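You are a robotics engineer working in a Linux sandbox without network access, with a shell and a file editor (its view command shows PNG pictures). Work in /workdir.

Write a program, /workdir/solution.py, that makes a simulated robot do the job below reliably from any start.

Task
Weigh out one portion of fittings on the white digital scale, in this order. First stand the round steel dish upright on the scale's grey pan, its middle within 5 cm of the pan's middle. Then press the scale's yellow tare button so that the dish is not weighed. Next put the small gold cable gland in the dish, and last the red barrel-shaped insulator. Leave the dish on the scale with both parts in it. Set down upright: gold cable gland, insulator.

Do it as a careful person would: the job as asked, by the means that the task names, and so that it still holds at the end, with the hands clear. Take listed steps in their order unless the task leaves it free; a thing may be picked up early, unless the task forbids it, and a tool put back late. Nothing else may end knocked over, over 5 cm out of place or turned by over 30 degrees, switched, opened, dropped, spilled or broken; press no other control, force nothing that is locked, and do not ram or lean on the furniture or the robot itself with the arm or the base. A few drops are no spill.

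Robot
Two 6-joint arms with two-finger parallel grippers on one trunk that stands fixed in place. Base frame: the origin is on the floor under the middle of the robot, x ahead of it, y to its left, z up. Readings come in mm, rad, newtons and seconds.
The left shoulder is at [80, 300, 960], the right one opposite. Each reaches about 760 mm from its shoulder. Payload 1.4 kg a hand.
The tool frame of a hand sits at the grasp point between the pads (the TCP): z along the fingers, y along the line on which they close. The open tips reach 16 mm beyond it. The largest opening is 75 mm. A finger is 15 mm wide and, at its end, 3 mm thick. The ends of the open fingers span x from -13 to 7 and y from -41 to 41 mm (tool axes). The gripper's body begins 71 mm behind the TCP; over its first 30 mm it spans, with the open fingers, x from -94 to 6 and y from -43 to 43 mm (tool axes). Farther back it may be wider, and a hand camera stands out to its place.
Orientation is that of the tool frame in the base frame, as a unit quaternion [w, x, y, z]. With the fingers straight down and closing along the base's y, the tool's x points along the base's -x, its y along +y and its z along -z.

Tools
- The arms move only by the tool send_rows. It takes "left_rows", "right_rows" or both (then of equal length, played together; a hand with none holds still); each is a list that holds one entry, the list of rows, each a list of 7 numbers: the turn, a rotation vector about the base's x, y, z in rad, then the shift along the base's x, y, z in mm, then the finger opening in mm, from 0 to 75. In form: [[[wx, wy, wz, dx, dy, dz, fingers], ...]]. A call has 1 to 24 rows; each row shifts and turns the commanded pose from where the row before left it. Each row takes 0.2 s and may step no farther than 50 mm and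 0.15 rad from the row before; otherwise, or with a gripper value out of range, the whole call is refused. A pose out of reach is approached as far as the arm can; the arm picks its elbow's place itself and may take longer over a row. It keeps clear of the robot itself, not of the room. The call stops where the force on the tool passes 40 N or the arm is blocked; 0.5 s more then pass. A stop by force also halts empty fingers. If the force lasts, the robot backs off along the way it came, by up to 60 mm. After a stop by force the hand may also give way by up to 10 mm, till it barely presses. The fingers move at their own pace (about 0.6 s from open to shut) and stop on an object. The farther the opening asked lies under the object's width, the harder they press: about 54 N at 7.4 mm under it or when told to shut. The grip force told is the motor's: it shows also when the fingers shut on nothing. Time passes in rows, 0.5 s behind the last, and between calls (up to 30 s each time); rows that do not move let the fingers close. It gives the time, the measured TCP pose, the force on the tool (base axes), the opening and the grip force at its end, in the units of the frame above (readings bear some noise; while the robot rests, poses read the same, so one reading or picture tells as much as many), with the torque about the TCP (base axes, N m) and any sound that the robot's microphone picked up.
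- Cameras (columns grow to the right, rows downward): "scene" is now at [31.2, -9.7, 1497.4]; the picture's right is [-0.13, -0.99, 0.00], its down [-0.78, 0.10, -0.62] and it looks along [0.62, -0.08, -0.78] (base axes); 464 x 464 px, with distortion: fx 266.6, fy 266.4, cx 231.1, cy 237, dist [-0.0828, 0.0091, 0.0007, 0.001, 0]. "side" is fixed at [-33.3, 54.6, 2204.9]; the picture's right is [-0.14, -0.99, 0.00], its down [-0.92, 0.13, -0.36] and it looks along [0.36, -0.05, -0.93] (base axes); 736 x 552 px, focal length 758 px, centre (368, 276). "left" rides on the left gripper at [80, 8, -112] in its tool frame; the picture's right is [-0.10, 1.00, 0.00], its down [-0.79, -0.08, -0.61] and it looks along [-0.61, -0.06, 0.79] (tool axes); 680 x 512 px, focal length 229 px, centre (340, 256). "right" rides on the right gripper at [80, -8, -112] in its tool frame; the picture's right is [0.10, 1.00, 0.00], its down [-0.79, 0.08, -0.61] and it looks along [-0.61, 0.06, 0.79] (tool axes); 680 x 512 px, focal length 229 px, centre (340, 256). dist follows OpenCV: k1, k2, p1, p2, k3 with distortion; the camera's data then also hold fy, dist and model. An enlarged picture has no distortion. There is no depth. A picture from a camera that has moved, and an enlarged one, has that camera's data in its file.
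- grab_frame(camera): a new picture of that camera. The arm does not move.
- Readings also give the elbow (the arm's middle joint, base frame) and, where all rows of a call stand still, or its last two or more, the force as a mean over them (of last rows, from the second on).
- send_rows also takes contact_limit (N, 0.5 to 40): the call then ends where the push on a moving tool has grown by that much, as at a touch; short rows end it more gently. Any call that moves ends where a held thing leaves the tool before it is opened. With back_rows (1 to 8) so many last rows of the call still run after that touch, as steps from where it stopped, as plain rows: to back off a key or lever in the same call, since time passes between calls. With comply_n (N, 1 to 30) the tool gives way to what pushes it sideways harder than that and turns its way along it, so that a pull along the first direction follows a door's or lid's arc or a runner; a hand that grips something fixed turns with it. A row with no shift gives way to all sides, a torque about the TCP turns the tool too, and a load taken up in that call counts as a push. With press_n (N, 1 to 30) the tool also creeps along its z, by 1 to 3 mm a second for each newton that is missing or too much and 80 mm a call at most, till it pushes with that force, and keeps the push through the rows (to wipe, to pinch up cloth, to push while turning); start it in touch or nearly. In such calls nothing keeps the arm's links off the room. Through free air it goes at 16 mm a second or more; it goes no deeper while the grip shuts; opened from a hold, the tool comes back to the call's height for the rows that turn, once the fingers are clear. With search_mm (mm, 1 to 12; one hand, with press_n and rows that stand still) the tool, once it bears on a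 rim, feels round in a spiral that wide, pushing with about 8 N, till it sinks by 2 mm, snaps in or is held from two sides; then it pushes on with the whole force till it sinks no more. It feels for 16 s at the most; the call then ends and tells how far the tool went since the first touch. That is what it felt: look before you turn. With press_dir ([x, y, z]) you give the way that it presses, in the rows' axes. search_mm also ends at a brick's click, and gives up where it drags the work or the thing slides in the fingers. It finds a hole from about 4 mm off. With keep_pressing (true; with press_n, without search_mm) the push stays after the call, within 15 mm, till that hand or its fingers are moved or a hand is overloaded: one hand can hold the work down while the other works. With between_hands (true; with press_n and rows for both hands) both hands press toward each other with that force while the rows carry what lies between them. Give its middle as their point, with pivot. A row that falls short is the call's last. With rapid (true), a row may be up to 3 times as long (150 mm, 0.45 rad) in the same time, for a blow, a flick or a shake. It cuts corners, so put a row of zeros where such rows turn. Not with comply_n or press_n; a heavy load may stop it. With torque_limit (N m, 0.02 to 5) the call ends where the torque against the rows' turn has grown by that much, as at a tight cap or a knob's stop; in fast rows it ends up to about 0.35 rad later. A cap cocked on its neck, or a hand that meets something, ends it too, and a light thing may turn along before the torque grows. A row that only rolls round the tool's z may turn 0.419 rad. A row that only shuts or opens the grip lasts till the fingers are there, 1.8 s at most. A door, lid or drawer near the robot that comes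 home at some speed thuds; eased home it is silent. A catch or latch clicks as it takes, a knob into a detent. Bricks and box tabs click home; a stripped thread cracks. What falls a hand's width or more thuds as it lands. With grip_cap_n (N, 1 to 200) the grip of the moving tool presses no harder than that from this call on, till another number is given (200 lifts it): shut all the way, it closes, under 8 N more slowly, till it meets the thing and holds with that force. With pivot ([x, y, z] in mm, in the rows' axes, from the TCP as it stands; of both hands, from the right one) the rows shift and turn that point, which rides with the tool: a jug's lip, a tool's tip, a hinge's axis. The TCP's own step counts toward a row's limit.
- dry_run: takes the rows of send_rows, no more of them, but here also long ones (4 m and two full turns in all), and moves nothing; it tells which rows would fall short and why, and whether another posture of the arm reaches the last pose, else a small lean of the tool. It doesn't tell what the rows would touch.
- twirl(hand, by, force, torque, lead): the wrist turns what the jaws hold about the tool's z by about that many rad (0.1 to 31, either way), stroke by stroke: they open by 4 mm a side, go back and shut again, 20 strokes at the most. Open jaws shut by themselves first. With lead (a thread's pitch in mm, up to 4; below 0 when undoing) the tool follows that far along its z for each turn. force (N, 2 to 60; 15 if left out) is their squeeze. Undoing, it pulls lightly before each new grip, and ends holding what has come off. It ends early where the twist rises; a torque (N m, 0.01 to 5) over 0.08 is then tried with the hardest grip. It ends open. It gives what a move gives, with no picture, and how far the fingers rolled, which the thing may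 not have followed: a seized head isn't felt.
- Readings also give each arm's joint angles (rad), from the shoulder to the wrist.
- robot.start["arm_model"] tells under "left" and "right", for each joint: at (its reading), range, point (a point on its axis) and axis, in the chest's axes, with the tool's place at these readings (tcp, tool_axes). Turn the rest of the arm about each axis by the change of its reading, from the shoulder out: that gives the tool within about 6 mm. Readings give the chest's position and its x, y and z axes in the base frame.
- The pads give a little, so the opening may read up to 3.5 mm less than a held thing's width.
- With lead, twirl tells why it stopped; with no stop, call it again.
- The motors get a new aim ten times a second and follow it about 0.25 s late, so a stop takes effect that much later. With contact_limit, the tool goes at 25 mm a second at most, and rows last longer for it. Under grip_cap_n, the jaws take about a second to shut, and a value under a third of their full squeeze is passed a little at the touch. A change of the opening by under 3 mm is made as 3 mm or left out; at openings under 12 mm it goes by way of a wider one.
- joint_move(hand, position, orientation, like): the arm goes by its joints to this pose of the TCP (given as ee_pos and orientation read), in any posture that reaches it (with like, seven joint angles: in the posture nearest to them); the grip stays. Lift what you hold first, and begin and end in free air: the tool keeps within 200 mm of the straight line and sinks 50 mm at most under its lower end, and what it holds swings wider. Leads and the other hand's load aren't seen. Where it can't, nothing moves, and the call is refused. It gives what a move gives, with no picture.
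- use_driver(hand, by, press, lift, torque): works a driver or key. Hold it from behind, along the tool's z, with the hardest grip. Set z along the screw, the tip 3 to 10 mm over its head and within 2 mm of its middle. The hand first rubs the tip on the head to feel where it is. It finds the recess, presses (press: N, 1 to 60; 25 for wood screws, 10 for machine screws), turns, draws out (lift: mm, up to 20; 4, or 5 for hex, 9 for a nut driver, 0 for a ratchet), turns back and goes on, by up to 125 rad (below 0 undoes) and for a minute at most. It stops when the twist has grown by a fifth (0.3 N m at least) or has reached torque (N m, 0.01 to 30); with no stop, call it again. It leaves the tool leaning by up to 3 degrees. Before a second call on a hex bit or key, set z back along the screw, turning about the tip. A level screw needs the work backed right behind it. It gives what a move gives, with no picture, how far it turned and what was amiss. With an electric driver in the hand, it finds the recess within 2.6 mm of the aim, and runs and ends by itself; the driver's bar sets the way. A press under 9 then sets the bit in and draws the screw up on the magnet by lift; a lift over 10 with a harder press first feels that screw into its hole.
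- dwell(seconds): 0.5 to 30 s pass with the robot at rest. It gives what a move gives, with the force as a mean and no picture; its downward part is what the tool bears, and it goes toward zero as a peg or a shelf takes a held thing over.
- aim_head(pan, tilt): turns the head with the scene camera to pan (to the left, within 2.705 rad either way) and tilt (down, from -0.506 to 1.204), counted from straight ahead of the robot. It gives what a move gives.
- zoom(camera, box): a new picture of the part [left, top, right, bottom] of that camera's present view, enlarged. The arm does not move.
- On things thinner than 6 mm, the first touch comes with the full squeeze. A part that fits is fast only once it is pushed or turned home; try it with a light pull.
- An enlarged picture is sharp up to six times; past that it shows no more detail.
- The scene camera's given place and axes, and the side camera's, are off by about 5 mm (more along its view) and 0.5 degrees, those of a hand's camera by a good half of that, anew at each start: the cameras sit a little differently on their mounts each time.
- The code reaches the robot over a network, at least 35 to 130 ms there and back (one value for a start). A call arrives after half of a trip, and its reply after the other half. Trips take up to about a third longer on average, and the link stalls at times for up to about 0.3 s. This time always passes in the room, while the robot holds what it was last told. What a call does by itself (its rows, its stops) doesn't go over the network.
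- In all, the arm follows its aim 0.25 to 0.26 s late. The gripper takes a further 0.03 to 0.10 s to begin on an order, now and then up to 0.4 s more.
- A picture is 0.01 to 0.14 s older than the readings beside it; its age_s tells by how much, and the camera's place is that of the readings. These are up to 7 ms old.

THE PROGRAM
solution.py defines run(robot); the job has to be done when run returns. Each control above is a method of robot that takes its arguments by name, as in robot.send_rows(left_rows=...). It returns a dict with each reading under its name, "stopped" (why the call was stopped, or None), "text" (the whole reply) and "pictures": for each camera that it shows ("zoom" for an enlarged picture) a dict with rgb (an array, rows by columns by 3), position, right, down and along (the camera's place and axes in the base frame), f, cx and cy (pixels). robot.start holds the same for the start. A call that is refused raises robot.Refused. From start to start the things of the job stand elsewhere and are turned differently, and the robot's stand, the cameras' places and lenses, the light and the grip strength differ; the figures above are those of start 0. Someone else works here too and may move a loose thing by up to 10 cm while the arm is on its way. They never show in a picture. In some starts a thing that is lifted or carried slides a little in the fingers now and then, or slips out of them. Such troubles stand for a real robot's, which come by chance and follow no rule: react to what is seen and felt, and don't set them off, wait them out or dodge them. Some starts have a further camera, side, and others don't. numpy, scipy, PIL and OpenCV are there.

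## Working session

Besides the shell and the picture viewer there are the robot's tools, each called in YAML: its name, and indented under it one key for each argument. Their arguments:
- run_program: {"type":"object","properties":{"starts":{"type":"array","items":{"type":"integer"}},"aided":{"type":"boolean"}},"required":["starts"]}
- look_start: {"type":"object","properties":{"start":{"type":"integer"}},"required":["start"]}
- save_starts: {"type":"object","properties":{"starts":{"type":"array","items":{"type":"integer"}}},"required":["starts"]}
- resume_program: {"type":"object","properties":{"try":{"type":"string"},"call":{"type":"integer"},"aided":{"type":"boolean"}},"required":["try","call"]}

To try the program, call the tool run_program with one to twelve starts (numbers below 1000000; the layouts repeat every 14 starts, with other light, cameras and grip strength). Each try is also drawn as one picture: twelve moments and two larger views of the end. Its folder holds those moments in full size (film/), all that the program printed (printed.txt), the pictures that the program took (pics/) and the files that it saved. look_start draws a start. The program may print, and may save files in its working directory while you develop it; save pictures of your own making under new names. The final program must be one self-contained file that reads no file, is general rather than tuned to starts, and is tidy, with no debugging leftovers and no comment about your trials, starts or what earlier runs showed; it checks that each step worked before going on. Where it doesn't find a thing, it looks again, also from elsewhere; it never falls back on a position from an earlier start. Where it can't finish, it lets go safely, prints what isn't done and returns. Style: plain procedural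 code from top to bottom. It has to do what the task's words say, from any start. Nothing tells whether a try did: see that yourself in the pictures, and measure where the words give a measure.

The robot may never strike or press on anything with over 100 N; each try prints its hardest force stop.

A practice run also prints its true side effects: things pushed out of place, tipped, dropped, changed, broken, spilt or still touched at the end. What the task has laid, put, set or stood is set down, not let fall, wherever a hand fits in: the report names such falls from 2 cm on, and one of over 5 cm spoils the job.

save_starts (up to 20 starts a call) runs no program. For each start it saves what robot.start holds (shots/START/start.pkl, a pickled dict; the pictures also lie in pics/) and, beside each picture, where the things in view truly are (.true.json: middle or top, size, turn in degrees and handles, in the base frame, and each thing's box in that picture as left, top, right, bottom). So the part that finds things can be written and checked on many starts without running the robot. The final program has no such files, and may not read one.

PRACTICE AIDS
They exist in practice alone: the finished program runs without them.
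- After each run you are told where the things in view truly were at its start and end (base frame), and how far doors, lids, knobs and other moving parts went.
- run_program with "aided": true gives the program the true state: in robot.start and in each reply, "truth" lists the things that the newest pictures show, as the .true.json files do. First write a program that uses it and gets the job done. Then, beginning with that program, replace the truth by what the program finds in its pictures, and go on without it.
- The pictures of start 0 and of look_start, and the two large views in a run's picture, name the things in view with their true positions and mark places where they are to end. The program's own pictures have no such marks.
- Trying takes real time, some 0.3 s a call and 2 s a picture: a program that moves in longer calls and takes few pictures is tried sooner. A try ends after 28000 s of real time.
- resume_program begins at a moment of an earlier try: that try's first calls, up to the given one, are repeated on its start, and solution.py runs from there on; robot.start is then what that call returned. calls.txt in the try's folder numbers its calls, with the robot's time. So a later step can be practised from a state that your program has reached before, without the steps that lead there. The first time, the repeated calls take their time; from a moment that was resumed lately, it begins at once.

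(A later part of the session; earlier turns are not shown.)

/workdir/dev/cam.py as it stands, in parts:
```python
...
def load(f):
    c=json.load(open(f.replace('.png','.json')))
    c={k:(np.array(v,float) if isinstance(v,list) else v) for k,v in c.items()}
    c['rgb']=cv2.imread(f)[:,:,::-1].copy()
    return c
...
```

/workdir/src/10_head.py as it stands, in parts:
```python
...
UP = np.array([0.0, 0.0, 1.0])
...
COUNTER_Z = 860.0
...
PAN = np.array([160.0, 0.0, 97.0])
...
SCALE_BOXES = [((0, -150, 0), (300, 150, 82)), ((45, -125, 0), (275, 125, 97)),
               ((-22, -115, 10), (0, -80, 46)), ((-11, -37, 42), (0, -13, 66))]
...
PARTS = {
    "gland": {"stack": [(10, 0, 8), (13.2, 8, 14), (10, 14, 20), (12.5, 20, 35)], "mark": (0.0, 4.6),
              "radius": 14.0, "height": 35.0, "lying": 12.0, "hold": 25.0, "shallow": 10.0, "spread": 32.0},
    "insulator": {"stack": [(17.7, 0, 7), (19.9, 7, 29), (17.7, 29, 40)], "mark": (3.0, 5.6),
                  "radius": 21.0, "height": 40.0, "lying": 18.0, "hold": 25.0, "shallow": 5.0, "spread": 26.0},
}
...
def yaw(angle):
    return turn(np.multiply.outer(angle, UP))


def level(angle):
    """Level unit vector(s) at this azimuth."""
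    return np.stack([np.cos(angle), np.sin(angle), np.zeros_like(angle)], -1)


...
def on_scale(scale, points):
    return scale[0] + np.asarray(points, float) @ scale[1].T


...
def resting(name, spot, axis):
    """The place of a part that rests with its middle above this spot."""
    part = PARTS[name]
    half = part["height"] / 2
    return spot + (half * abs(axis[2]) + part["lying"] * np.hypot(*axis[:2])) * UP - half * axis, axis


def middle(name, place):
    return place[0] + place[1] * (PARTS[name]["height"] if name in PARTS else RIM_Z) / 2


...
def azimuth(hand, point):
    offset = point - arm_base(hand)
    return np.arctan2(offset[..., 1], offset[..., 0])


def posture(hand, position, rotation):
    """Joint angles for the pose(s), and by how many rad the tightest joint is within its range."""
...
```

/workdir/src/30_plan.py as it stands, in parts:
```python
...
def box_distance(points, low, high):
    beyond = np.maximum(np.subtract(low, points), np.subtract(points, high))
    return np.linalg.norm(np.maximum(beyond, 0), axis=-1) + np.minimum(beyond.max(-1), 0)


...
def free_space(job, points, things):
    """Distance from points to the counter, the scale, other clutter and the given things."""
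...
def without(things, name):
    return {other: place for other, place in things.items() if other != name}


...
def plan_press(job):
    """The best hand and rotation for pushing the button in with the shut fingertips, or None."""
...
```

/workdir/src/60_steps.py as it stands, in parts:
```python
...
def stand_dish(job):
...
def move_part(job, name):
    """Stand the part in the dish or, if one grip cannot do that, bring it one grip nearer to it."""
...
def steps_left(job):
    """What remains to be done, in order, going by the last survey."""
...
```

```bash
cd /workdir && export OMP_NUM_THREADS=1 OPENBLAS_NUM_THREADS=1; cat > dev/testplan.py <<'EOF'
import pickle, json, glob, time, sys
exec(''.join(open(f).read() for f in sorted(glob.glob('/workdir/src/*.py'))))
np.set_printoptions(precision=0,suppress=True,linewidth=160)
def desc(hand,p,R):
    a,room=posture(hand,p,R); l=yaw(-azimuth(hand,p))@R
    return 'pitch%4.0f side%3.0f roll%4.0f room%.2f'%(180-np.degrees(np.arctan2(l[0,2],l[2,2])%(2*np.pi)),np.degrees(a[4]),np.degrees(a[5]),room)
FRONT={}
def layout(i):
    T={};cl=[]
    for f in glob.glob(f'shots/{i}/pics/*.true.json'):
        for t in json.load(open(f))['things']:
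            T[t['name']]=t
            if t['name']=='terminal block': cl+=[np.array(t['centre'][:2])+[a,b] for a in range(-28,29,7) for b in (-8,8)]
    f=lambda n:(np.r_[T[n]['centre'][:2],860.],UP)
    S=np.array(T['counting scale pan']['top'])-PAN
    front=[t for n,t in T.items() if 'drawer' in n]
    job=dict(scale=(S,np.eye(3)),things=dict(dish=f('steel parts dish'),gland=f('gold cable gland'),insulator=f('busbar insulator')),clutter=cKDTree(cl))
    job['front']=min(job['things']['gland'][0][0],job['things']['insulator'][0][0])-45
    return job
def counter_map(job,kind,h):
    x, y = np.meshgrid(np.arange(220, 651, 5.0), np.arange(-600, 601, 5.0), indexing="ij")
    spots = np.stack([x, y, 0 * x + COUNTER_Z], -1)
    return spots,(free_space(job,spots+15*UP,job['things'])>10)*1.0*(spots[...,1]>job['scale'][0][1]-420)
PL=[]
def take(job,P): PL.append(P); P['from']=job['things'][P['name']]
def set_down(job,P):
    n=P['name']; C=P['put_rotation']@P['rotation'].T; a=C@job['things'][n][1]; f=P['foot']
    P['text']='%s %.0f %s op%d | %s -> %s'%(n[:5],P['cost'],P['hand'][0],P['opening'],desc(P['hand'],P['from'][0]+P['offset'],P['rotation']),desc(P['hand'],f+C@P['offset'],P['put_rotation']))
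    if n!='dish':
        b=UP if a[2]>0.7 else np.r_[a[:2],0]/np.hypot(*a[:2]); m=middle(n,(f,a))
        P['text']+=' askew %.0f %s'%(np.degrees(np.arccos(min(1,a@b))),'DISH' if P['into_dish'] else 'U' if b[2] else 'L%.0f'%np.degrees(np.arctan2(b[1],b[0])))
        job['things'][n]=resting(n,np.r_[m[:2],971. if P['into_dish'] else 860.],b)
    else: job['things'][n]=(f,UP)
    P['text']+=' '+str((f-on_scale(job['scale'],PAN))[:2] if n=='dish' else (f-job['things']['dish'][0])[:2] if P['into_dish'] else f[:2])
def finish(job,n,pr):
    for k in range(5):
        if n not in steps_left(job): return k
        t=time.time()
        try: move_part(job,n)
        except Stuck as e: pr('    STUCK',e); return 'X'
        pr('   ',PL[-1]['text'],'%.1fs'%(time.time()-t))
    return 'loop'
if __name__=='__main__':
    mode=sys.argv[1]; rng=np.random.default_rng(int(sys.argv[2]) if len(sys.argv)>2 else 0); pr=print if len(sys.argv)<4 else lambda *a:None
    for i in range(14):
        job=layout(i); job['tared']=True; stand_dish(job)
        if mode=='plain':
            print(i,PL[-1]['text'],'press',bool(plan_press(job))); [finish(job,n,print) for n in PARTS]; continue
        n=list(PARTS)[rng.integers(2)]
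        if n=='insulator': finish(job,'gland',lambda *a:None)
        while True:
            if mode=='dish': spot=job['things']['dish'][0]+14*UP+rng.uniform(0,38)*level(rng.uniform(0,7))
            else: spot=job['things'][n][0]+rng.uniform(0,100)*level(rng.uniform(0,7))
            if spot[0]>job['front']+30 and free_space(job,spot+40*UP,without(job['things'],n))>(24 if mode=='dish' else 28): break
        al=rng.uniform(-180,180); axis=UP if mode=='moved' else -UP if mode=='down' else level(np.radians(al))
        job['things'][n]=resting(n,spot,axis); pr(i,n,spot[:2],'to scale %.0f'%box_distance(spot-job['scale'][0],*SCALE_BOXES[0]),'al %.0f'%al)
        r=finish(job,n,pr)
        if pr is not print: print(f'{i}{n[0]}:{r}',end=' ',flush=True)
EOF
python3 dev/testplan.py plain
```

```text
0 dish 0 r op30 | pitch  48 side  3 roll -25 room0.69 -> pitch  48 side  5 roll -22 room0.91 [0. 0.] press True
    gland 34 r op52 | pitch  34 side-44 roll -61 room0.55 -> pitch  48 side  2 roll   1 room0.53 askew 0 DISH [ 30. -11.] 2.6s
    insul 33 r op66 | pitch  45 side -2 roll  -2 room0.72 -> pitch  45 side -1 roll  -1 room0.77 askew 0 DISH [-24.   9.] 2.7s
1 dish 2 r op30 | pitch  51 side  0 roll -26 room0.72 -> pitch  51 side -7 roll -32 room0.75 [-27. -10.] press True
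    gland 37 r op52 | pitch  51 side -1 roll  -1 room0.69 -> pitch  51 side -2 roll  -2 room0.29 askew 0 DISH [ 16. -28.] 1.6s
    insul 34 r op66 | pitch  48 side  3 roll   3 room0.72 -> pitch  48 side  7 roll   6 room0.47 askew 0 DISH [-24.   9.] 1.6s
2 dish 2 l op30 | pitch  51 side -9 roll  18 room0.82 -> pitch  51 side  7 roll  31 room0.75 [-27.  10.] press True
    gland 37 l op52 | pitch  51 side  2 roll   2 room0.58 -> pitch  51 side  1 roll   1 room0.30 askew 0 DISH [16. 28.] 1.7s
    insul 34 l op66 | pitch  48 side  1 roll   1 room0.66 -> pitch  48 side -8 roll  -7 room0.47 askew 0 DISH [-24.  -9.] 1.6s
3 dish 8 l op30 | pitch  56 side -1 roll  23 room0.93 -> pitch  55 side 17 roll  36 room0.33 [-35.   0.] press True
    gland 42 r op52 | pitch  54 side -3 roll  -2 room0.67 -> pitch  54 side  2 roll   2 room0.16 askew 0 DISH [ 16. -28.] 1.6s
    insul 36 r op66 | pitch  51 side -3 roll  -3 room0.94 -> pitch  51 side  1 roll   1 room0.30 askew 0 DISH [-24.   9.] 1.6s
4 dish 1 r op30 | pitch  52 side-18 roll -39 room0.59 -> pitch  54 side -3 roll -27 room0.96 [0. 0.] press True
    gland 35 r op52 | pitch  38 side 46 roll  58 room0.54 -> pitch  51 side  3 roll   2 room0.40 askew 0 DISH [ 30. -11.] 2.0s
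    insul 33 r op66 | pitch  45 side  2 roll   2 room0.66 -> pitch  45 side -0 roll  -0 room0.60 askew 0 DISH [-24.   9.] 2.0s
5 dish 0 r op30 | pitch  51 side -1 roll -27 room0.88 -> pitch  51 side -8 roll -32 room0.78 [0. 0.] press True
    gland 36 r op52 | pitch  51 side  1 roll   1 room0.51 -> pitch  51 side -4 roll  -3 room0.29 askew 0 DISH [ 16. -28.] 1.6s
    insul 34 r op66 | pitch  48 side -1 roll  -1 room0.57 -> pitch  48 side  5 roll   5 room0.53 askew 0 DISH [-24.   9.] 1.7s
6 dish 1 r op30 | pitch  56 side  2 roll -23 room0.45 -> pitch  56 side  3 roll -22 room1.06 [0. 0.] press True
    gland 34 r op52 | pitch  43 side-32 roll -34 room0.52 -> pitch  48 side -3 roll  -3 room0.40 askew 0 DISH [ 30. -11.] 2.2s
    insul 33 r op66 | pitch  45 side -1 roll  -1 room0.69 -> pitch  45 side -0 roll  -0 room0.70 askew 0 DISH [-24.   9.] 2.3s
7 dish 9 r op30 | pitch  55 side-20 roll -38 room0.41 -> pitch  56 side-10 roll -31 room0.67 [-33. -12.] press True
    gland 43 r op52 | pitch  54 side -7 roll  -5 room0.48 -> pitch  57 side  0 roll   0 room0.25 askew 3 DISH [-5. 32.] 1.5s
    insul 36 r op66 | pitch  51 side -2 roll  -1 room0.70 -> pitch  51 side -8 roll  -7 room0.29 askew 0 DISH [-20. -17.] 1.4s
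8 dish 1 r op30 | pitch  56 side  8 roll -19 room0.53 -> pitch  56 side -0 roll -25 room0.95 [0. 0.] press True
    gland 35 r op52 | pitch  51 side  0 roll   0 room0.58 -> pitch  51 side  1 roll   1 room0.31 askew 0 DISH [ 30. -11.] 1.9s
    insul 34 r op66 | pitch  43 side 21 roll  23 room0.50 -> pitch  45 side -2 roll  -2 room0.54 askew 0 DISH [-26.   0.] 1.9s
9 dish 0 r op30 | pitch  51 side  1 roll -25 room0.69 -> pitch  51 side  0 roll -26 room0.86 [0. 0.] press True
    gland 35 r op52 | pitch  49 side-24 roll -21 room0.50 -> pitch  51 side -2 roll  -2 room0.37 askew 0 DISH [ 30. -11.] 1.9s
    insul 33 r op66 | pitch  48 side  2 roll   2 room0.75 -> pitch  48 side  5 roll   5 room0.70 askew 0 DISH [-24.   9.] 2.0s
10 dish 1 r op30 | pitch  53 side -9 roll -32 room0.72 -> pitch  54 side -3 roll -27 room0.96 [0. 0.] press True
    gland 35 r op52 | pitch  41 side 43 roll  50 room0.53 -> pitch  51 side  3 roll   2 room0.40 askew 0 DISH [ 30. -11.] 2.0s
    insul 33 r op66 | pitch  45 side -1 roll  -1 room0.81 -> pitch  45 side  0 roll   0 room0.60 askew 0 DISH [-24.   9.] 2.0s
11 dish 0 r op30 | pitch  54 side  5 roll -21 room0.84 -> pitch  54 side  4 roll -22 room0.92 [0. 0.] press True
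    gland 35 r op52 | pitch  46 side-34 roll -33 room0.50 -> pitch  51 side  2 roll   2 room0.43 askew 0 DISH [ 30. -11.] 2.0s
    insul 33 r op66 | pitch  45 side  2 roll   2 room0.70 -> pitch  45 side -1 roll  -1 room0.62 askew 0 DISH [-24.   9.] 2.1s
12 dish 8 l op30 | pitch  58 side 17 roll  34 room1.06 -> pitch  58 side 18 roll  34 room0.36 [-35.   0.] press True
    gland 40 r op52 | pitch  52 side-24 roll -19 room0.48 -> pitch  54 side  1 roll   0 room0.20 askew 0 DISH [-6. 32.] 1.6s
    insul 35 r op66 | pitch  51 side -2 roll  -1 room0.91 -> pitch  50 side-14 roll -11 room0.36 askew 0 DISH [-20. -17.] 1.6s
13 dish 9 r op30 | pitch  55 side-14 roll -34 room0.63 -> pitch  56 side -7 roll -29 room0.59 [-33. -12.] press True
    gland 45 r op52 | pitch  54 side  3 roll   2 room0.81 -> pitch  57 side -5 roll  -3 room0.18 askew 3 DISH [-5. 32.] 1.2s
    insul 38 r op66 | pitch  54 side -1 roll  -0 room0.98 -> pitch  53 side-14 roll -10 room0.32 askew 0 DISH [-20. -17.] 1.1s
```

```bash
cd /workdir && export OMP_NUM_THREADS=1 OPENBLAS_NUM_THREADS=1; timeout 560 python3 dev/testplan.py lying 1
```

```text
0 gland [ 398. -149.] to scale 41 al 162
    gland 71 l op52 | pitch  45 side-32 roll -30 room0.53 -> pitch  14 side 39 roll -84 room0.49 askew 0 U [410. 220.] 7.0s
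    gland 34 r op52 | pitch  47 side 12 roll  11 room0.51 -> pitch  48 side  2 roll   1 room0.53 askew 0 DISH [ 30. -11.] 2.7s
1 insulator [494. -96.] to scale 31 al 91
    insul 71 r op66 | pitch  39 side 19 roll  22 room1.02 -> pitch  41 side-12 roll -14 room0.77 askew 0 L120 [ 465. -212.] 4.3s
    insul 35 r op66 | pitch   9 side 33 roll -85 room0.47 -> pitch  57 side  3 roll   2 room0.59 askew 0 DISH [ 5. 26.] 1.5s
2 insulator [488. 201.] to scale 35 al -71
    insul 72 l op66 | pitch  37 side-25 roll -31 room0.92 -> pitch  11 side  5 roll  27 room0.62 askew 0 L-120 [435. 302.] 4.6s
    insul 36 l op66 | pitch  18 side-36 roll  96 room0.27 -> pitch  54 side  8 roll   6 room0.53 askew 0 DISH [ -5. -26.] 1.5s
3 insulator [475.  49.] to scale 50 al -35
    insul 80 r op66 | pitch  41 side-12 roll -13 room0.95 -> pitch  38 side 22 roll  26 room0.97 askew 0 L-90 [455. -70.] 4.6s
    insul 44 r op66 | pitch  10 side-20 roll 106 room0.11 -> pitch  67 side 29 roll  12 room0.75 askew 0 DISH [-15.  13.] 1.5s
4 insulator [ 407. -168.] to scale 68 al 173
    insul 69 r op66 | pitch  47 side 29 roll  27 room0.51 -> pitch  12 side 39 roll -81 room0.54 askew 0 U [ 407. -168.] 5.8s
    insul 33 r op66 | pitch  45 side  3 roll   3 room0.56 -> pitch  45 side -0 roll  -0 room0.60 askew 0 DISH [-24.   9.] 2.0s
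5 gland [ 475. -463.] to scale 70 al 15
    gland 78 r op52 | pitch  10 side -7 roll -35 room0.42 -> pitch  -0 side-12 roll -91 room0.29 askew 0 L120 [ 449. -120.] 4.5s
    gland 38 r op52 | pitch   1 side 32 roll -72 room0.23 -> pitch  57 side  7 roll   4 room0.50 askew 0 DISH [25. 21.] 1.6s
6 insulator [382. -29.] to scale 83 al 6
    insul 72 l op66 | pitch  35 side 29 roll  38 room0.85 -> pitch   9 side 30 roll -90 room0.38 askew 0 L150 [399. -39.] 6.5s
    insul 35 r op66 | pitch  13 side 36 roll -90 room0.37 -> pitch  54 side 11 roll   8 room1.00 askew 0 DISH [-26.   0.] 2.2s
7 gland [374. -80.] to scale 159 al 100
    gland 48 r op52 | pitch  -8 side 14 roll -51 room0.12 -> pitch  68 side 21 roll   9 room0.61 askew 3 DISH [ 5. 31.] 1.4s
8 gland [ 409. -100.] to scale 66 al 127
    gland 37 r op52 | pitch   3 side 32 roll -75 room0.37 -> pitch  57 side 11 roll   7 room0.58 askew 0 DISH [25. 21.] 1.9s
9 insulator [412. -11.] to scale 115 al 122
    insul 55 r op54 | pitch   1 side 30 roll -64 room0.13 -> pitch  60 side  6 roll   3 room1.05 askew 0 DISH [-20.   0.] 1.9s
10 insulator [416. -62.] to scale 59 al -127
    insul 69 r op66 | pitch  49 side-20 roll -17 room0.68 -> pitch  11 side 38 roll -79 room0.53 askew 0 U [ 395. -165.] 5.9s
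    insul 33 r op66 | pitch  45 side -2 roll  -2 room0.52 -> pitch  45 side  0 roll   0 room0.60 askew 0 DISH [-24.   9.] 2.1s
11 insulator [ 430. -201.] to scale 44 al 103
    insul 71 r op66 | pitch  42 side  1 roll   2 room0.64 -> pitch  47 side-15 roll -14 room0.55 askew 0 L120 [ 440. -218.] 4.8s
    insul 35 r op66 | pitch  10 side 36 roll -82 room0.52 -> pitch  54 side 10 roll   8 room0.93 askew 0 DISH [-26.   0.] 2.0s
12 insulator [470. 108.] to scale 59 al -151
    insul 71 r op66 | pitch  50 side 15 roll  12 room0.76 -> pitch  12 side 39 roll -85 room0.47 askew 0 U [ 435. -115.] 4.8s
    insul 35 r op66 | pitch  51 side  2 roll   2 room0.63 -> pitch  50 side-14 roll -11 room0.36 askew 0 DISH [-20. -17.] 1.7s
13 gland [485. -43.] to scale 73 al 52
    gland 79 r op52 | pitch   4 side 12 roll-103 room0.16 -> pitch  11 side  4 roll  18 room0.51 askew 0 L-90 [ 470. -148.] 3.5s
    gland 40 r op52 | pitch   7 side-24 roll  92 room0.34 -> pitch  66 side -0 roll  -0 room0.43 askew 0 DISH [25. 21.] 1.1s
```

run_program:
  starts: [7,12,20,22,23,24,25,27]
  aided: true

```text
start 7: the program ran to its end; ended at 226 s after 151 calls; force stops 0; side effects: none; picture: runs/009_start7/film.png
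truly, at the start (base frame, mm): steel parts dish middle [517.0, 246.0, 881.0], turned 173.0 degrees; counting scale pan top [693.0, -50.0, 957.0], turned -90.0 degrees; counting scale tare button middle [527.0, -75.0, 914.0], slid to -0.0 (shut 0.0, open 4.0); gold cable gland middle [378.0, -69.0, 877.0], turned 22.0 degrees; parts dish top [517.0, 246.0, 874.0], turned 173.0 degrees; busbar insulator middle [394.0, 131.0, 880.0], turned 44.0 degrees; terminal block middle [415.0, -320.0, 885.0], turned -90.0 degrees; terminal block middle [415.0, -270.0, 885.0], turned -90.0 degrees; terminal block middle [415.0, -370.0, 885.0], turned -90.0 degrees; terminal block middle [415.0, -420.0, 885.0], turned -90.0 degrees; article dial middle [523.0, -145.0, 892.0], turned to 0.0 degrees (shut 0.0, open 120.0); store counter second drawer middle [538.0, -275.0, 735.0], slid to 0.0 (shut 0.0, open 360.0); white-tab relay middle [473.0, -530.0, 888.0], turned -90.0 degrees; white-tab relay middle [473.0, -585.0, 888.0], turned -90.0 degrees; ticket printer print button middle [625.0, -450.0, 966.0], slid to -0.0 (shut 0.0, open 4.0); ticket printer middle [665.0, -450.0, 910.0], turned -90.0 degrees
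truly, at the end (base frame, mm): steel parts dish middle [661.0, -55.0, 978.0], turned 137.0 degrees; counting scale pan top [693.0, -50.0, 957.0], turned -90.0 degrees; counting scale tare button middle [527.0, -75.0, 914.0], slid to -0.0 (shut 0.0, open 4.0); gold cable gland middle [663.0, -23.0, 988.0], turned -1.0 degrees; parts dish top [661.0, -55.0, 971.0], turned 137.0 degrees; busbar insulator middle [643.0, -72.0, 991.0], turned 11.0 degrees; terminal block middle [415.0, -420.0, 885.0], turned -90.0 degrees; terminal block middle [415.0, -370.0, 885.0], turned -90.0 degrees; terminal block middle [415.0, -320.0, 885.0], turned -90.0 degrees; terminal block middle [415.0, -270.0, 885.0], turned -90.0 degrees; white-tab relay middle [473.0, -530.0, 888.0], turned -90.0 degrees; white-tab relay middle [473.0, -585.0, 888.0], turned -90.0 degrees; white-tab relay middle [473.0, -640.0, 888.0], turned -90.0 degrees; ticket printer print button middle [625.0, -450.0, 966.0], slid to -0.0 (shut 0.0, open 4.0); article dial middle [523.0, -145.0, 892.0], turned to 0.0 degrees (shut 0.0, open 120.0); ticket printer middle [665.0, -450.0, 910.0], turned -90.0 degrees
truly, parts that move: counting scale tare button slides from 0 (shut) to 4 (open) mm: -0 at the start, -0 to 3.8 on the way, -0 at the end; article dial turns from 0 (shut) to 120 (open) degrees: 0 at the start, 0 to 0 on the way, 0 at the end; store counter second drawer slides from 0 (shut) to 360 (open) mm: 0 at the start, 0 to 0 on the way, 0 at the end; ticket printer print button slides from 0 (shut) to 4 (open) mm: -0 at the start, -0 to -0 on the way, -0 at the end; booking dial turns from 0 (shut) to 120 (open) degrees: -0 at the start, -0 to -0 on the way, -0 at the end
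The job is done.

start 12: the program ran to its end; ended at 266 s after 180 calls; force stops 0; side effects: none; picture: runs/009_start12/film.png
truly, at the start (base frame, mm): steel parts dish middle [674.0, 194.0, 881.0], turned -101.0 degrees; counting scale pan top [685.0, -63.0, 957.0], turned -90.0 degrees; counting scale tare button middle [519.0, -88.0, 914.0], slid to -0.0 (shut 0.0, open 4.0); gold cable gland middle [416.0, -170.0, 877.0], turned 71.0 degrees; parts dish top [674.0, 194.0, 874.0], turned -101.0 degrees; busbar insulator middle [452.0, 30.0, 880.0], turned 149.0 degrees; terminal block middle [465.0, -320.0, 885.0], turned -90.0 degrees; terminal block middle [465.0, -370.0, 885.0], turned -90.0 degrees; terminal block middle [465.0, -420.0, 885.0], turned -90.0 degrees; terminal block middle [465.0, -470.0, 885.0], turned -90.0 degrees; article dial middle [515.0, -158.0, 892.0], turned to 0.0 degrees (shut 0.0, open 120.0); store counter second drawer middle [588.0, -325.0, 735.0], slid to 0.0 (shut 0.0, open 360.0); white-tab relay middle [465.0, -543.0, 888.0], turned -90.0 degrees; white-tab relay middle [465.0, -598.0, 888.0], turned -90.0 degrees; ticket printer print button middle [675.0, -500.0, 966.0], slid to -0.0 (shut 0.0, open 4.0); white-tab relay middle [465.0, -653.0, 888.0], turned -90.0 degrees
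truly, at the end (base frame, mm): steel parts dish middle [655.0, -67.0, 978.0], turned -132.0 degrees; counting scale pan top [685.0, -63.0, 957.0], turned -90.0 degrees; counting scale tare button middle [519.0, -88.0, 914.0], slid to -0.0 (shut 0.0, open 4.0); gold cable gland middle [662.0, -33.0, 988.0], turned 86.0 degrees; parts dish top [655.0, -67.0, 971.0], turned -132.0 degrees; busbar insulator middle [638.0, -76.0, 991.0], turned 98.0 degrees; terminal block middle [465.0, -420.0, 885.0], turned -90.0 degrees; terminal block middle [465.0, -370.0, 885.0], turned -90.0 degrees; terminal block middle [465.0, -470.0, 885.0], turned -90.0 degrees; terminal block middle [465.0, -320.0, 885.0], turned -90.0 degrees; white-tab relay middle [465.0, -543.0, 888.0], turned -90.0 degrees; white-tab relay middle [465.0, -598.0, 888.0], turned -90.0 degrees; white-tab relay middle [465.0, -653.0, 888.0], turned -90.0 degrees; article dial middle [515.0, -158.0, 892.0], turned to 0.0 degrees (shut 0.0, open 120.0); ticket printer print button middle [675.0, -500.0, 966.0], slid to -0.0 (shut 0.0, open 4.0)
truly, parts that move: counting scale tare button slides from 0 (shut) to 4 (open) mm: -0 at the start, -0 to 2.3 on the way, -0 at the end; article dial turns from 0 (shut) to 120 (open) degrees: 0 at the start, 0 to 0 on the way, 0 at the end; store counter second drawer slides from 0 (shut) to 360 (open) mm: 0 at the start, 0 to 0 on the way, 0 at the end; ticket printer print button slides from 0 (shut) to 4 (open) mm: -0 at the start, -0 to -0 on the way, -0 at the end; booking dial turns from 0 (shut) to 120 (open) degrees: -0 at the start, -0 to -0 on the way, -0 at the end
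Trying again: the right hand was stopped: stopped in row 8 (right hand): the held thing left the tool; the commanded pose is now the measured one.
The job is done.

start 20: the program ran to its end; ended at 220 s after 154 calls; force stops 0; side effects: none; picture: runs/009_start20/film.png
truly, at the start (base frame, mm): steel parts dish middle [637.0, 77.0, 881.0], turned 179.0 degrees; counting scale pan top [622.0, -200.0, 957.0], turned -90.0 degrees; counting scale tare button middle [456.0, -225.0, 914.0], slid to -0.0 (shut 0.0, open 4.0); gold cable gland middle [350.0, -119.0, 877.0], turned -33.0 degrees; parts dish top [637.0, 77.0, 874.0], turned 179.0 degrees; busbar insulator middle [368.0, -37.0, 880.0], turned 98.0 degrees; terminal block middle [365.0, -420.0, 885.0], turned -90.0 degrees; article dial middle [452.0, -295.0, 892.0], turned to 0.0 degrees (shut 0.0, open 120.0); terminal block middle [365.0, -470.0, 885.0], turned -90.0 degrees; terminal block middle [365.0, -520.0, 885.0], turned -90.0 degrees; store counter second drawer middle [488.0, -425.0, 735.0], slid to 0.0 (shut 0.0, open 360.0); terminal block middle [365.0, -570.0, 885.0], turned -90.0 degrees; store counter first drawer middle [488.0, 525.0, 735.0], slid to 0.0 (shut 0.0, open 360.0); booking dial middle [685.0, 330.0, 898.0], turned to -0.0 degrees (shut 0.0, open 120.0); counting scale middle [612.0, -200.0, 908.0], turned -90.0 degrees; white-tab relay middle [402.0, -680.0, 888.0], turned -90.0 degrees
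truly, at the end (base frame, mm): steel parts dish middle [618.0, -198.0, 978.0], turned 157.0 degrees; counting scale pan top [622.0, -200.0, 957.0], turned -90.0 degrees; counting scale tare button middle [456.0, -225.0, 914.0], slid to -0.0 (shut 0.0, open 4.0); gold cable gland middle [652.0, -210.0, 988.0], turned -83.0 degrees; parts dish top [618.0, -198.0, 971.0], turned 157.0 degrees; busbar insulator middle [603.0, -188.0, 991.0], turned 69.0 degrees; terminal block middle [365.0, -420.0, 885.0], turned -90.0 degrees; terminal block middle [365.0, -470.0, 885.0], turned -90.0 degrees; terminal block middle [365.0, -520.0, 885.0], turned -90.0 degrees; terminal block middle [365.0, -570.0, 885.0], turned -90.0 degrees; article dial middle [452.0, -295.0, 892.0], turned to 0.0 degrees (shut 0.0, open 120.0); white-tab relay middle [402.0, -680.0, 888.0], turned -90.0 degrees; ticket printer print button middle [575.0, -600.0, 966.0], slid to -0.0 (shut 0.0, open 4.0); white-tab relay middle [402.0, -735.0, 888.0], turned -90.0 degrees; store counter second drawer middle [488.0, -425.0, 735.0], slid to 0.0 (shut 0.0, open 360.0); ticket printer middle [615.0, -600.0, 910.0], turned -90.0 degrees
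truly, parts that move: counting scale tare button slides from 0 (shut) to 4 (open) mm: -0 at the start, -0 to 3.3 on the way, -0 at the end; article dial turns from 0 (shut) to 120 (open) degrees: 0 at the start, 0 to 0 on the way, 0 at the end; store counter second drawer slides from 0 (shut) to 360 (open) mm: 0 at the start, 0 to 0 on the way, 0 at the end; store counter first drawer slides from 0 (shut) to 360 (open) mm: 0 at the start, 0 to 0 on the way, 0 at the end; booking dial turns from 0 (shut) to 120 (open) degrees: -0 at the start, -0 to -0 on the way, -0 at the end; ticket printer print button slides from 0 (shut) to 4 (open) mm: -0 at the start, -0 to -0 on the way, -0 at the end; ticket roll cover turns from 0 (shut) to 95 (open) degrees: -0 at the start, -0 to -0 on the way, -0 at the end
The job is done.

start 22: the program ran to its end; ended at 211 s after 140 calls; force stops 0; side effects: none; picture: runs/009_start22/film.png
truly, at the start (base frame, mm): steel parts dish middle [580.0, 124.0, 881.0], turned -156.0 degrees; counting scale pan top [635.0, -147.0, 957.0], turned -90.0 degrees; counting scale tare button middle [469.0, -172.0, 914.0], slid to -0.0 (shut 0.0, open 4.0); gold cable gland middle [410.0, -94.0, 877.0], turned 75.0 degrees; parts dish top [580.0, 124.0, 874.0], turned -156.0 degrees; busbar insulator middle [373.0, -164.0, 880.0], turned -11.0 degrees; terminal block middle [415.0, -420.0, 885.0], turned -90.0 degrees; article dial middle [465.0, -242.0, 892.0], turned to 0.0 degrees (shut 0.0, open 120.0); terminal block middle [415.0, -470.0, 885.0], turned -90.0 degrees; terminal block middle [415.0, -520.0, 885.0], turned -90.0 degrees; terminal block middle [415.0, -570.0, 885.0], turned -90.0 degrees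; store counter second drawer middle [538.0, -425.0, 735.0], slid to 0.0 (shut 0.0, open 360.0); store counter first drawer middle [538.0, 525.0, 735.0], slid to 0.0 (shut 0.0, open 360.0); booking dial middle [735.0, 330.0, 898.0], turned to -0.0 degrees (shut 0.0, open 120.0); white-tab relay middle [415.0, -627.0, 888.0], turned -90.0 degrees; counting scale middle [625.0, -147.0, 908.0], turned -90.0 degrees
truly, at the end (base frame, mm): steel parts dish middle [638.0, -144.0, 978.0], turned -166.0 degrees; counting scale pan top [635.0, -147.0, 957.0], turned -90.0 degrees; counting scale tare button middle [469.0, -172.0, 914.0], slid to -0.0 (shut 0.0, open 4.0); gold cable gland middle [667.0, -164.0, 988.0], turned 73.0 degrees; parts dish top [638.0, -144.0, 971.0], turned -166.0 degrees; busbar insulator middle [620.0, -143.0, 991.0], turned -45.0 degrees; terminal block middle [415.0, -420.0, 885.0], turned -90.0 degrees; terminal block middle [415.0, -470.0, 885.0], turned -90.0 degrees; terminal block middle [415.0, -520.0, 885.0], turned -90.0 degrees; terminal block middle [415.0, -570.0, 885.0], turned -90.0 degrees; article dial middle [465.0, -242.0, 892.0], turned to 0.0 degrees (shut 0.0, open 120.0); white-tab relay middle [415.0, -627.0, 888.0], turned -90.0 degrees; white-tab relay middle [415.0, -682.0, 888.0], turned -90.0 degrees; white-tab relay middle [415.0, -737.0, 888.0], turned -90.0 degrees; ticket printer print button middle [625.0, -600.0, 966.0], slid to -0.0 (shut 0.0, open 4.0); store counter second drawer middle [538.0, -425.0, 735.0], slid to 0.0 (shut 0.0, open 360.0)
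truly, parts that move: counting scale tare button slides from 0 (shut) to 4 (open) mm: -0 at the start, -0 to 2.7 on the way, -0 at the end; article dial turns from 0 (shut) to 120 (open) degrees: 0 at the start, 0 to 0 on the way, 0 at the end; store counter second drawer slides from 0 (shut) to 360 (open) mm: 0 at the start, 0 to 0 on the way, 0 at the end; store counter first drawer slides from 0 (shut) to 360 (open) mm: 0 at the start, 0 to 0 on the way, 0 at the end; booking dial turns from 0 (shut) to 120 (open) degrees: -0 at the start, -0 to -0 on the way, -0 at the end; ticket printer print button slides from 0 (shut) to 4 (open) mm: -0 at the start, -0 to -0 on the way, -0 at the end
The job is done.

start 23: the program ran to its end; ended at 287 s after 202 calls; force stops 0; side effects: none; picture: runs/009_start23/film.png
truly, at the start (base frame, mm): steel parts dish middle [466.0, 78.0, 881.0], turned 142.0 degrees; counting scale pan top [645.0, -250.0, 957.0], turned -90.0 degrees; counting scale tare button middle [479.0, -275.0, 914.0], slid to -0.0 (shut 0.0, open 4.0); gold cable gland middle [420.0, -216.0, 877.0], turned -6.0 degrees; parts dish top [466.0, 78.0, 874.0], turned 142.0 degrees; busbar insulator middle [427.0, -68.0, 880.0], turned -180.0 degrees; article dial middle [475.0, -345.0, 892.0], turned to 0.0 degrees (shut 0.0, open 120.0); terminal block middle [465.0, -470.0, 885.0], turned -90.0 degrees; terminal block middle [465.0, -520.0, 885.0], turned -90.0 degrees; store counter first drawer middle [588.0, 475.0, 735.0], slid to 0.0 (shut 0.0, open 360.0); terminal block middle [465.0, -570.0, 885.0], turned -90.0 degrees; counting scale middle [635.0, -250.0, 908.0], turned -90.0 degrees; store counter second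 drawer middle [588.0, -475.0, 735.0], slid to 0.0 (shut 0.0, open 360.0); booking dial middle [785.0, 280.0, 898.0], turned to -0.0 degrees (shut 0.0, open 120.0); job tray middle [585.0, 650.0, 890.0], turned -90.0 degrees
truly, at the end (base frame, mm): steel parts dish middle [647.0, -248.0, 978.0], turned 110.0 degrees; counting scale pan top [645.0, -250.0, 957.0], turned -90.0 degrees; counting scale tare button middle [479.0, -275.0, 914.0], slid to -0.0 (shut 0.0, open 4.0); gold cable gland middle [672.0, -269.0, 988.0], turned -1.0 degrees; parts dish top [647.0, -248.0, 971.0], turned 110.0 degrees; busbar insulator middle [633.0, -239.0, 991.0], turned 151.0 degrees; article dial middle [475.0, -345.0, 892.0], turned to 0.0 degrees (shut 0.0, open 120.0); terminal block middle [465.0, -470.0, 885.0], turned -90.0 degrees; terminal block middle [465.0, -520.0, 885.0], turned -90.0 degrees; terminal block middle [465.0, -570.0, 885.0], turned -90.0 degrees; terminal block middle [465.0, -620.0, 885.0], turned -90.0 degrees; white-tab relay middle [425.0, -730.0, 888.0], turned -90.0 degrees; counting scale middle [635.0, -250.0, 908.0], turned -90.0 degrees; job tray middle [585.0, 650.0, 890.0], turned -90.0 degrees; white-tab relay middle [425.0, -785.0, 888.0], turned -90.0 degrees; store counter second drawer middle [588.0, -475.0, 735.0], slid to 0.0 (shut 0.0, open 360.0)
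truly, parts that move: counting scale tare button slides from 0 (shut) to 4 (open) mm: -0 at the start, -0 to 2.5 on the way, -0 at the end; article dial turns from 0 (shut) to 120 (open) degrees: 0 at the start, 0 to 0 on the way, 0 at the end; store counter first drawer slides from 0 (shut) to 360 (open) mm: 0 at the start, 0 to 0 on the way, 0 at the end; store counter second drawer slides from 0 (shut) to 360 (open) mm: 0 at the start, 0 to 0 on the way, 0 at the end; booking dial turns from 0 (shut) to 120 (open) degrees: -0 at the start, -0 to -0 on the way, -0 at the end; ticket printer print button slides from 0 (shut) to 4 (open) mm: -0 at the start, -0 to -0 on the way, -0 at the end; ticket roll cover turns from 0 (shut) to 95 (open) degrees: -0 at the start, -0 to -0 on the way, -0 at the end
The job is done.

start 24: the program ran to its end; ended at 213 s after 147 calls; force stops 0; side effects: none; picture: runs/009_start24/film.png
truly, at the start (base frame, mm): steel parts dish middle [546.0, 155.0, 881.0], turned -90.0 degrees; counting scale pan top [635.0, -191.0, 957.0], turned -90.0 degrees; counting scale tare button middle [469.0, -216.0, 914.0], slid to -0.0 (shut 0.0, open 4.0); gold cable gland middle [377.0, -244.0, 877.0], turned -159.0 degrees; parts dish top [546.0, 155.0, 874.0], turned -90.0 degrees; busbar insulator middle [389.0, -19.0, 880.0], turned 56.0 degrees; terminal block middle [415.0, -370.0, 885.0], turned -90.0 degrees; article dial middle [465.0, -286.0, 892.0], turned to 0.0 degrees (shut 0.0, open 120.0); terminal block middle [415.0, -420.0, 885.0], turned -90.0 degrees; terminal block middle [415.0, -470.0, 885.0], turned -90.0 degrees; terminal block middle [415.0, -520.0, 885.0], turned -90.0 degrees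; store counter second drawer middle [538.0, -375.0, 735.0], slid to 0.0 (shut 0.0, open 360.0); counting scale middle [625.0, -191.0, 908.0], turned -90.0 degrees; store counter first drawer middle [538.0, 575.0, 735.0], slid to 0.0 (shut 0.0, open 360.0); booking dial middle [735.0, 380.0, 898.0], turned to 0.0 degrees (shut 0.0, open 120.0); white-tab relay middle [415.0, -671.0, 888.0], turned -90.0 degrees
truly, at the end (base frame, mm): steel parts dish middle [639.0, -187.0, 978.0], turned -130.0 degrees; counting scale pan top [635.0, -191.0, 957.0], turned -90.0 degrees; counting scale tare button middle [469.0, -216.0, 914.0], slid to -0.0 (shut 0.0, open 4.0); gold cable gland middle [651.0, -156.0, 988.0], turned 159.0 degrees; parts dish top [639.0, -187.0, 971.0], turned -130.0 degrees; busbar insulator middle [631.0, -200.0, 991.0], turned 31.0 degrees; terminal block middle [415.0, -420.0, 885.0], turned -90.0 degrees; terminal block middle [415.0, -370.0, 885.0], turned -90.0 degrees; terminal block middle [415.0, -470.0, 885.0], turned -90.0 degrees; terminal block middle [415.0, -520.0, 885.0], turned -90.0 degrees; article dial middle [465.0, -286.0, 892.0], turned to 0.0 degrees (shut 0.0, open 120.0); white-tab relay middle [415.0, -671.0, 888.0], turned -90.0 degrees; ticket printer print button middle [625.0, -550.0, 966.0], slid to -0.0 (shut 0.0, open 4.0); white-tab relay middle [415.0, -726.0, 888.0], turned -90.0 degrees; store counter second drawer middle [538.0, -375.0, 735.0], slid to 0.0 (shut 0.0, open 360.0); ticket printer middle [665.0, -550.0, 910.0], turned -90.0 degrees
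truly, parts that move: counting scale tare button slides from 0 (shut) to 4 (open) mm: -0 at the start, -0 to 2.6 on the way, -0 at the end; article dial turns from 0 (shut) to 120 (open) degrees: 0 at the start, 0 to 0 on the way, 0 at the end; store counter second drawer slides from 0 (shut) to 360 (open) mm: 0 at the start, 0 to 0 on the way, 0 at the end; store counter first drawer slides from 0 (shut) to 360 (open) mm: 0 at the start, 0 to 0 on the way, 0 at the end; booking dial turns from 0 (shut) to 120 (open) degrees: 0 at the start, 0 to 0 on the way, 0 at the end; ticket printer print button slides from 0 (shut) to 4 (open) mm: -0 at the start, -0 to -0 on the way, -0 at the end
The job is done.

start 25: the program ran to its end; ended at 239 s after 162 calls; force stops 0; side effects: none; picture: runs/009_start25/film.png
truly, at the start (base frame, mm): steel parts dish middle [578.0, 55.0, 881.0], turned -167.0 degrees; counting scale pan top [634.0, -200.0, 957.0], turned -90.0 degrees; gold cable gland middle [405.0, -252.0, 877.0], turned -12.0 degrees; parts dish top [578.0, 55.0, 874.0], turned -167.0 degrees; busbar insulator middle [424.0, -119.0, 880.0], turned 24.0 degrees; article dial middle [464.0, -295.0, 892.0], turned to 0.0 degrees (shut 0.0, open 120.0); terminal block middle [465.0, -420.0, 885.0], turned -90.0 degrees; terminal block middle [465.0, -470.0, 885.0], turned -90.0 degrees; terminal block middle [465.0, -520.0, 885.0], turned -90.0 degrees; terminal block middle [465.0, -570.0, 885.0], turned -90.0 degrees; counting scale middle [624.0, -200.0, 908.0], turned -90.0 degrees; store counter first drawer middle [588.0, 525.0, 735.0], slid to 0.0 (shut 0.0, open 360.0); store counter second drawer middle [588.0, -425.0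, 735.0], slid to 0.0 (shut 0.0, open 360.0); booking dial middle [785.0, 330.0, 898.0], turned to 0.0 degrees (shut 0.0, open 120.0); white-tab relay middle [414.0, -680.0, 888.0], turned -90.0 degrees; job tray middle [585.0, 700.0, 890.0], turned -90.0 degrees
truly, at the end (base frame, mm): steel parts dish middle [637.0, -197.0, 978.0], turned 170.0 degrees; counting scale pan top [634.0, -200.0, 957.0], turned -90.0 degrees; counting scale tare button middle [468.0, -225.0, 914.0], slid to -0.0 (shut 0.0, open 4.0); gold cable gland middle [674.0, -209.0, 988.0], turned 19.0 degrees; parts dish top [637.0, -197.0, 971.0], turned 170.0 degrees; busbar insulator middle [614.0, -199.0, 991.0], turned 10.0 degrees; terminal block middle [465.0, -420.0, 885.0], turned -90.0 degrees; terminal block middle [465.0, -470.0, 885.0], turned -90.0 degrees; article dial middle [464.0, -295.0, 892.0], turned to 0.0 degrees (shut 0.0, open 120.0); terminal block middle [465.0, -520.0, 885.0], turned -90.0 degrees; terminal block middle [465.0, -570.0, 885.0], turned -90.0 degrees; white-tab relay middle [414.0, -680.0, 888.0], turned -90.0 degrees; white-tab relay middle [414.0, -735.0, 888.0], turned -90.0 degrees; counting scale middle [624.0, -200.0, 908.0], turned -90.0 degrees; ticket printer print button middle [675.0, -600.0, 966.0], slid to -0.0 (shut 0.0, open 4.0); white-tab relay middle [414.0, -790.0, 888.0], turned -90.0 degrees
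truly, parts that move: article dial turns from 0 (shut) to 120 (open) degrees: 0 at the start, 0 to 0 on the way, 0 at the end; store counter first drawer slides from 0 (shut) to 360 (open) mm: 0 at the start, 0 to 0 on the way, 0 at the end; store counter second drawer slides from 0 (shut) to 360 (open) mm: 0 at the start, 0 to 0 on the way, 0 at the end; booking dial turns from 0 (shut) to 120 (open) degrees: 0 at the start, 0 to 0 on the way, 0 at the end; ticket printer print button slides from 0 (shut) to 4 (open) mm: -0 at the start, -0 to -0 on the way, -0 at the end; counting scale tare button slides from 0 (shut) to 4 (open) mm: -0 at the start, -0 to 4 on the way, -0 at the end
Trying again: the right hand was stopped: stopped in row 20 (right hand): the held thing left the tool; the commanded pose is now the measured one.
The job is done.

start 27: the program ran to its end; ended at 209 s after 137 calls; force stops 0; side effects: none; picture: runs/009_start27/film.png
truly, at the start (base frame, mm): steel parts dish middle [519.0, 211.0, 881.0], turned -97.0 degrees; counting scale pan top [718.0, -100.0, 957.0], turned -90.0 degrees; counting scale tare button middle [552.0, -125.0, 914.0], slid to -0.0 (shut 0.0, open 4.0); gold cable gland middle [458.0, -44.0, 877.0], turned 63.0 degrees; parts dish top [519.0, 211.0, 874.0], turned -97.0 degrees; busbar insulator middle [506.0, 18.0, 880.0], turned -173.0 degrees; terminal block middle [465.0, -320.0, 885.0], turned -90.0 degrees; terminal block middle [465.0, -420.0, 885.0], turned -90.0 degrees; article dial middle [548.0, -195.0, 892.0], turned to 0.0 degrees (shut 0.0, open 120.0); terminal block middle [465.0, -470.0, 885.0], turned -90.0 degrees; store counter second drawer middle [588.0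, -325.0, 735.0], slid to 0.0 (shut 0.0, open 360.0); white-tab relay middle [498.0, -580.0, 888.0], turned -90.0 degrees; ticket printer print button middle [675.0, -500.0, 966.0], slid to -0.0 (shut 0.0, open 4.0); ticket printer middle [715.0, -500.0, 910.0], turned -90.0 degrees; counting scale middle [708.0, -100.0, 908.0], turned -90.0 degrees; store counter first drawer middle [588.0, 625.0, 735.0], slid to 0.0 (shut 0.0, open 360.0)
truly, at the end (base frame, mm): steel parts dish middle [689.0, -109.0, 978.0], turned -130.0 degrees; counting scale pan top [718.0, -100.0, 957.0], turned -90.0 degrees; counting scale tare button middle [552.0, -125.0, 914.0], slid to -0.0 (shut 0.0, open 4.0); gold cable gland middle [715.0, -135.0, 988.0], turned 46.0 degrees; parts dish top [689.0, -109.0, 971.0], turned -130.0 degrees; busbar insulator middle [673.0, -117.0, 991.0], turned 169.0 degrees; terminal block middle [465.0, -420.0, 885.0], turned -90.0 degrees; terminal block middle [465.0, -370.0, 885.0], turned -90.0 degrees; terminal block middle [465.0, -470.0, 885.0], turned -90.0 degrees; terminal block middle [465.0, -320.0, 885.0], turned -90.0 degrees; white-tab relay middle [498.0, -580.0, 888.0], turned -90.0 degrees; white-tab relay middle [498.0, -635.0, 888.0], turned -90.0 degrees; article dial middle [548.0, -195.0, 892.0], turned to 0.0 degrees (shut 0.0, open 120.0); white-tab relay middle [498.0, -690.0, 888.0], turned -90.0 degrees; ticket printer print button middle [675.0, -500.0, 966.0], slid to -0.0 (shut 0.0, open 4.0); ticket printer middle [715.0, -500.0, 910.0], turned -90.0 degrees
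truly, parts that move: counting scale tare button slides from 0 (shut) to 4 (open) mm: -0 at the start, -0 to 4 on the way, -0 at the end; article dial turns from 0 (shut) to 120 (open) degrees: 0 at the start, 0 to 0 on the way, 0 at the end; store counter second drawer slides from 0 (shut) to 360 (open) mm: 0 at the start, 0 to 0 on the way, 0 at the end; ticket printer print button slides from 0 (shut) to 4 (open) mm: -0 at the start, -0 to -0 on the way, -0 at the end; store counter first drawer slides from 0 (shut) to 360 (open) mm: 0 at the start, 0 to 0 on the way, 0 at the end; booking dial turns from 0 (shut) to 120 (open) degrees: 0 at the start, 0 to 0 on the way, 0 at the end; ticket roll cover turns from 0 (shut) to 95 (open) degrees: -0 at the start, -0 to -0 on the way, -0 at the end
The job is done.
```

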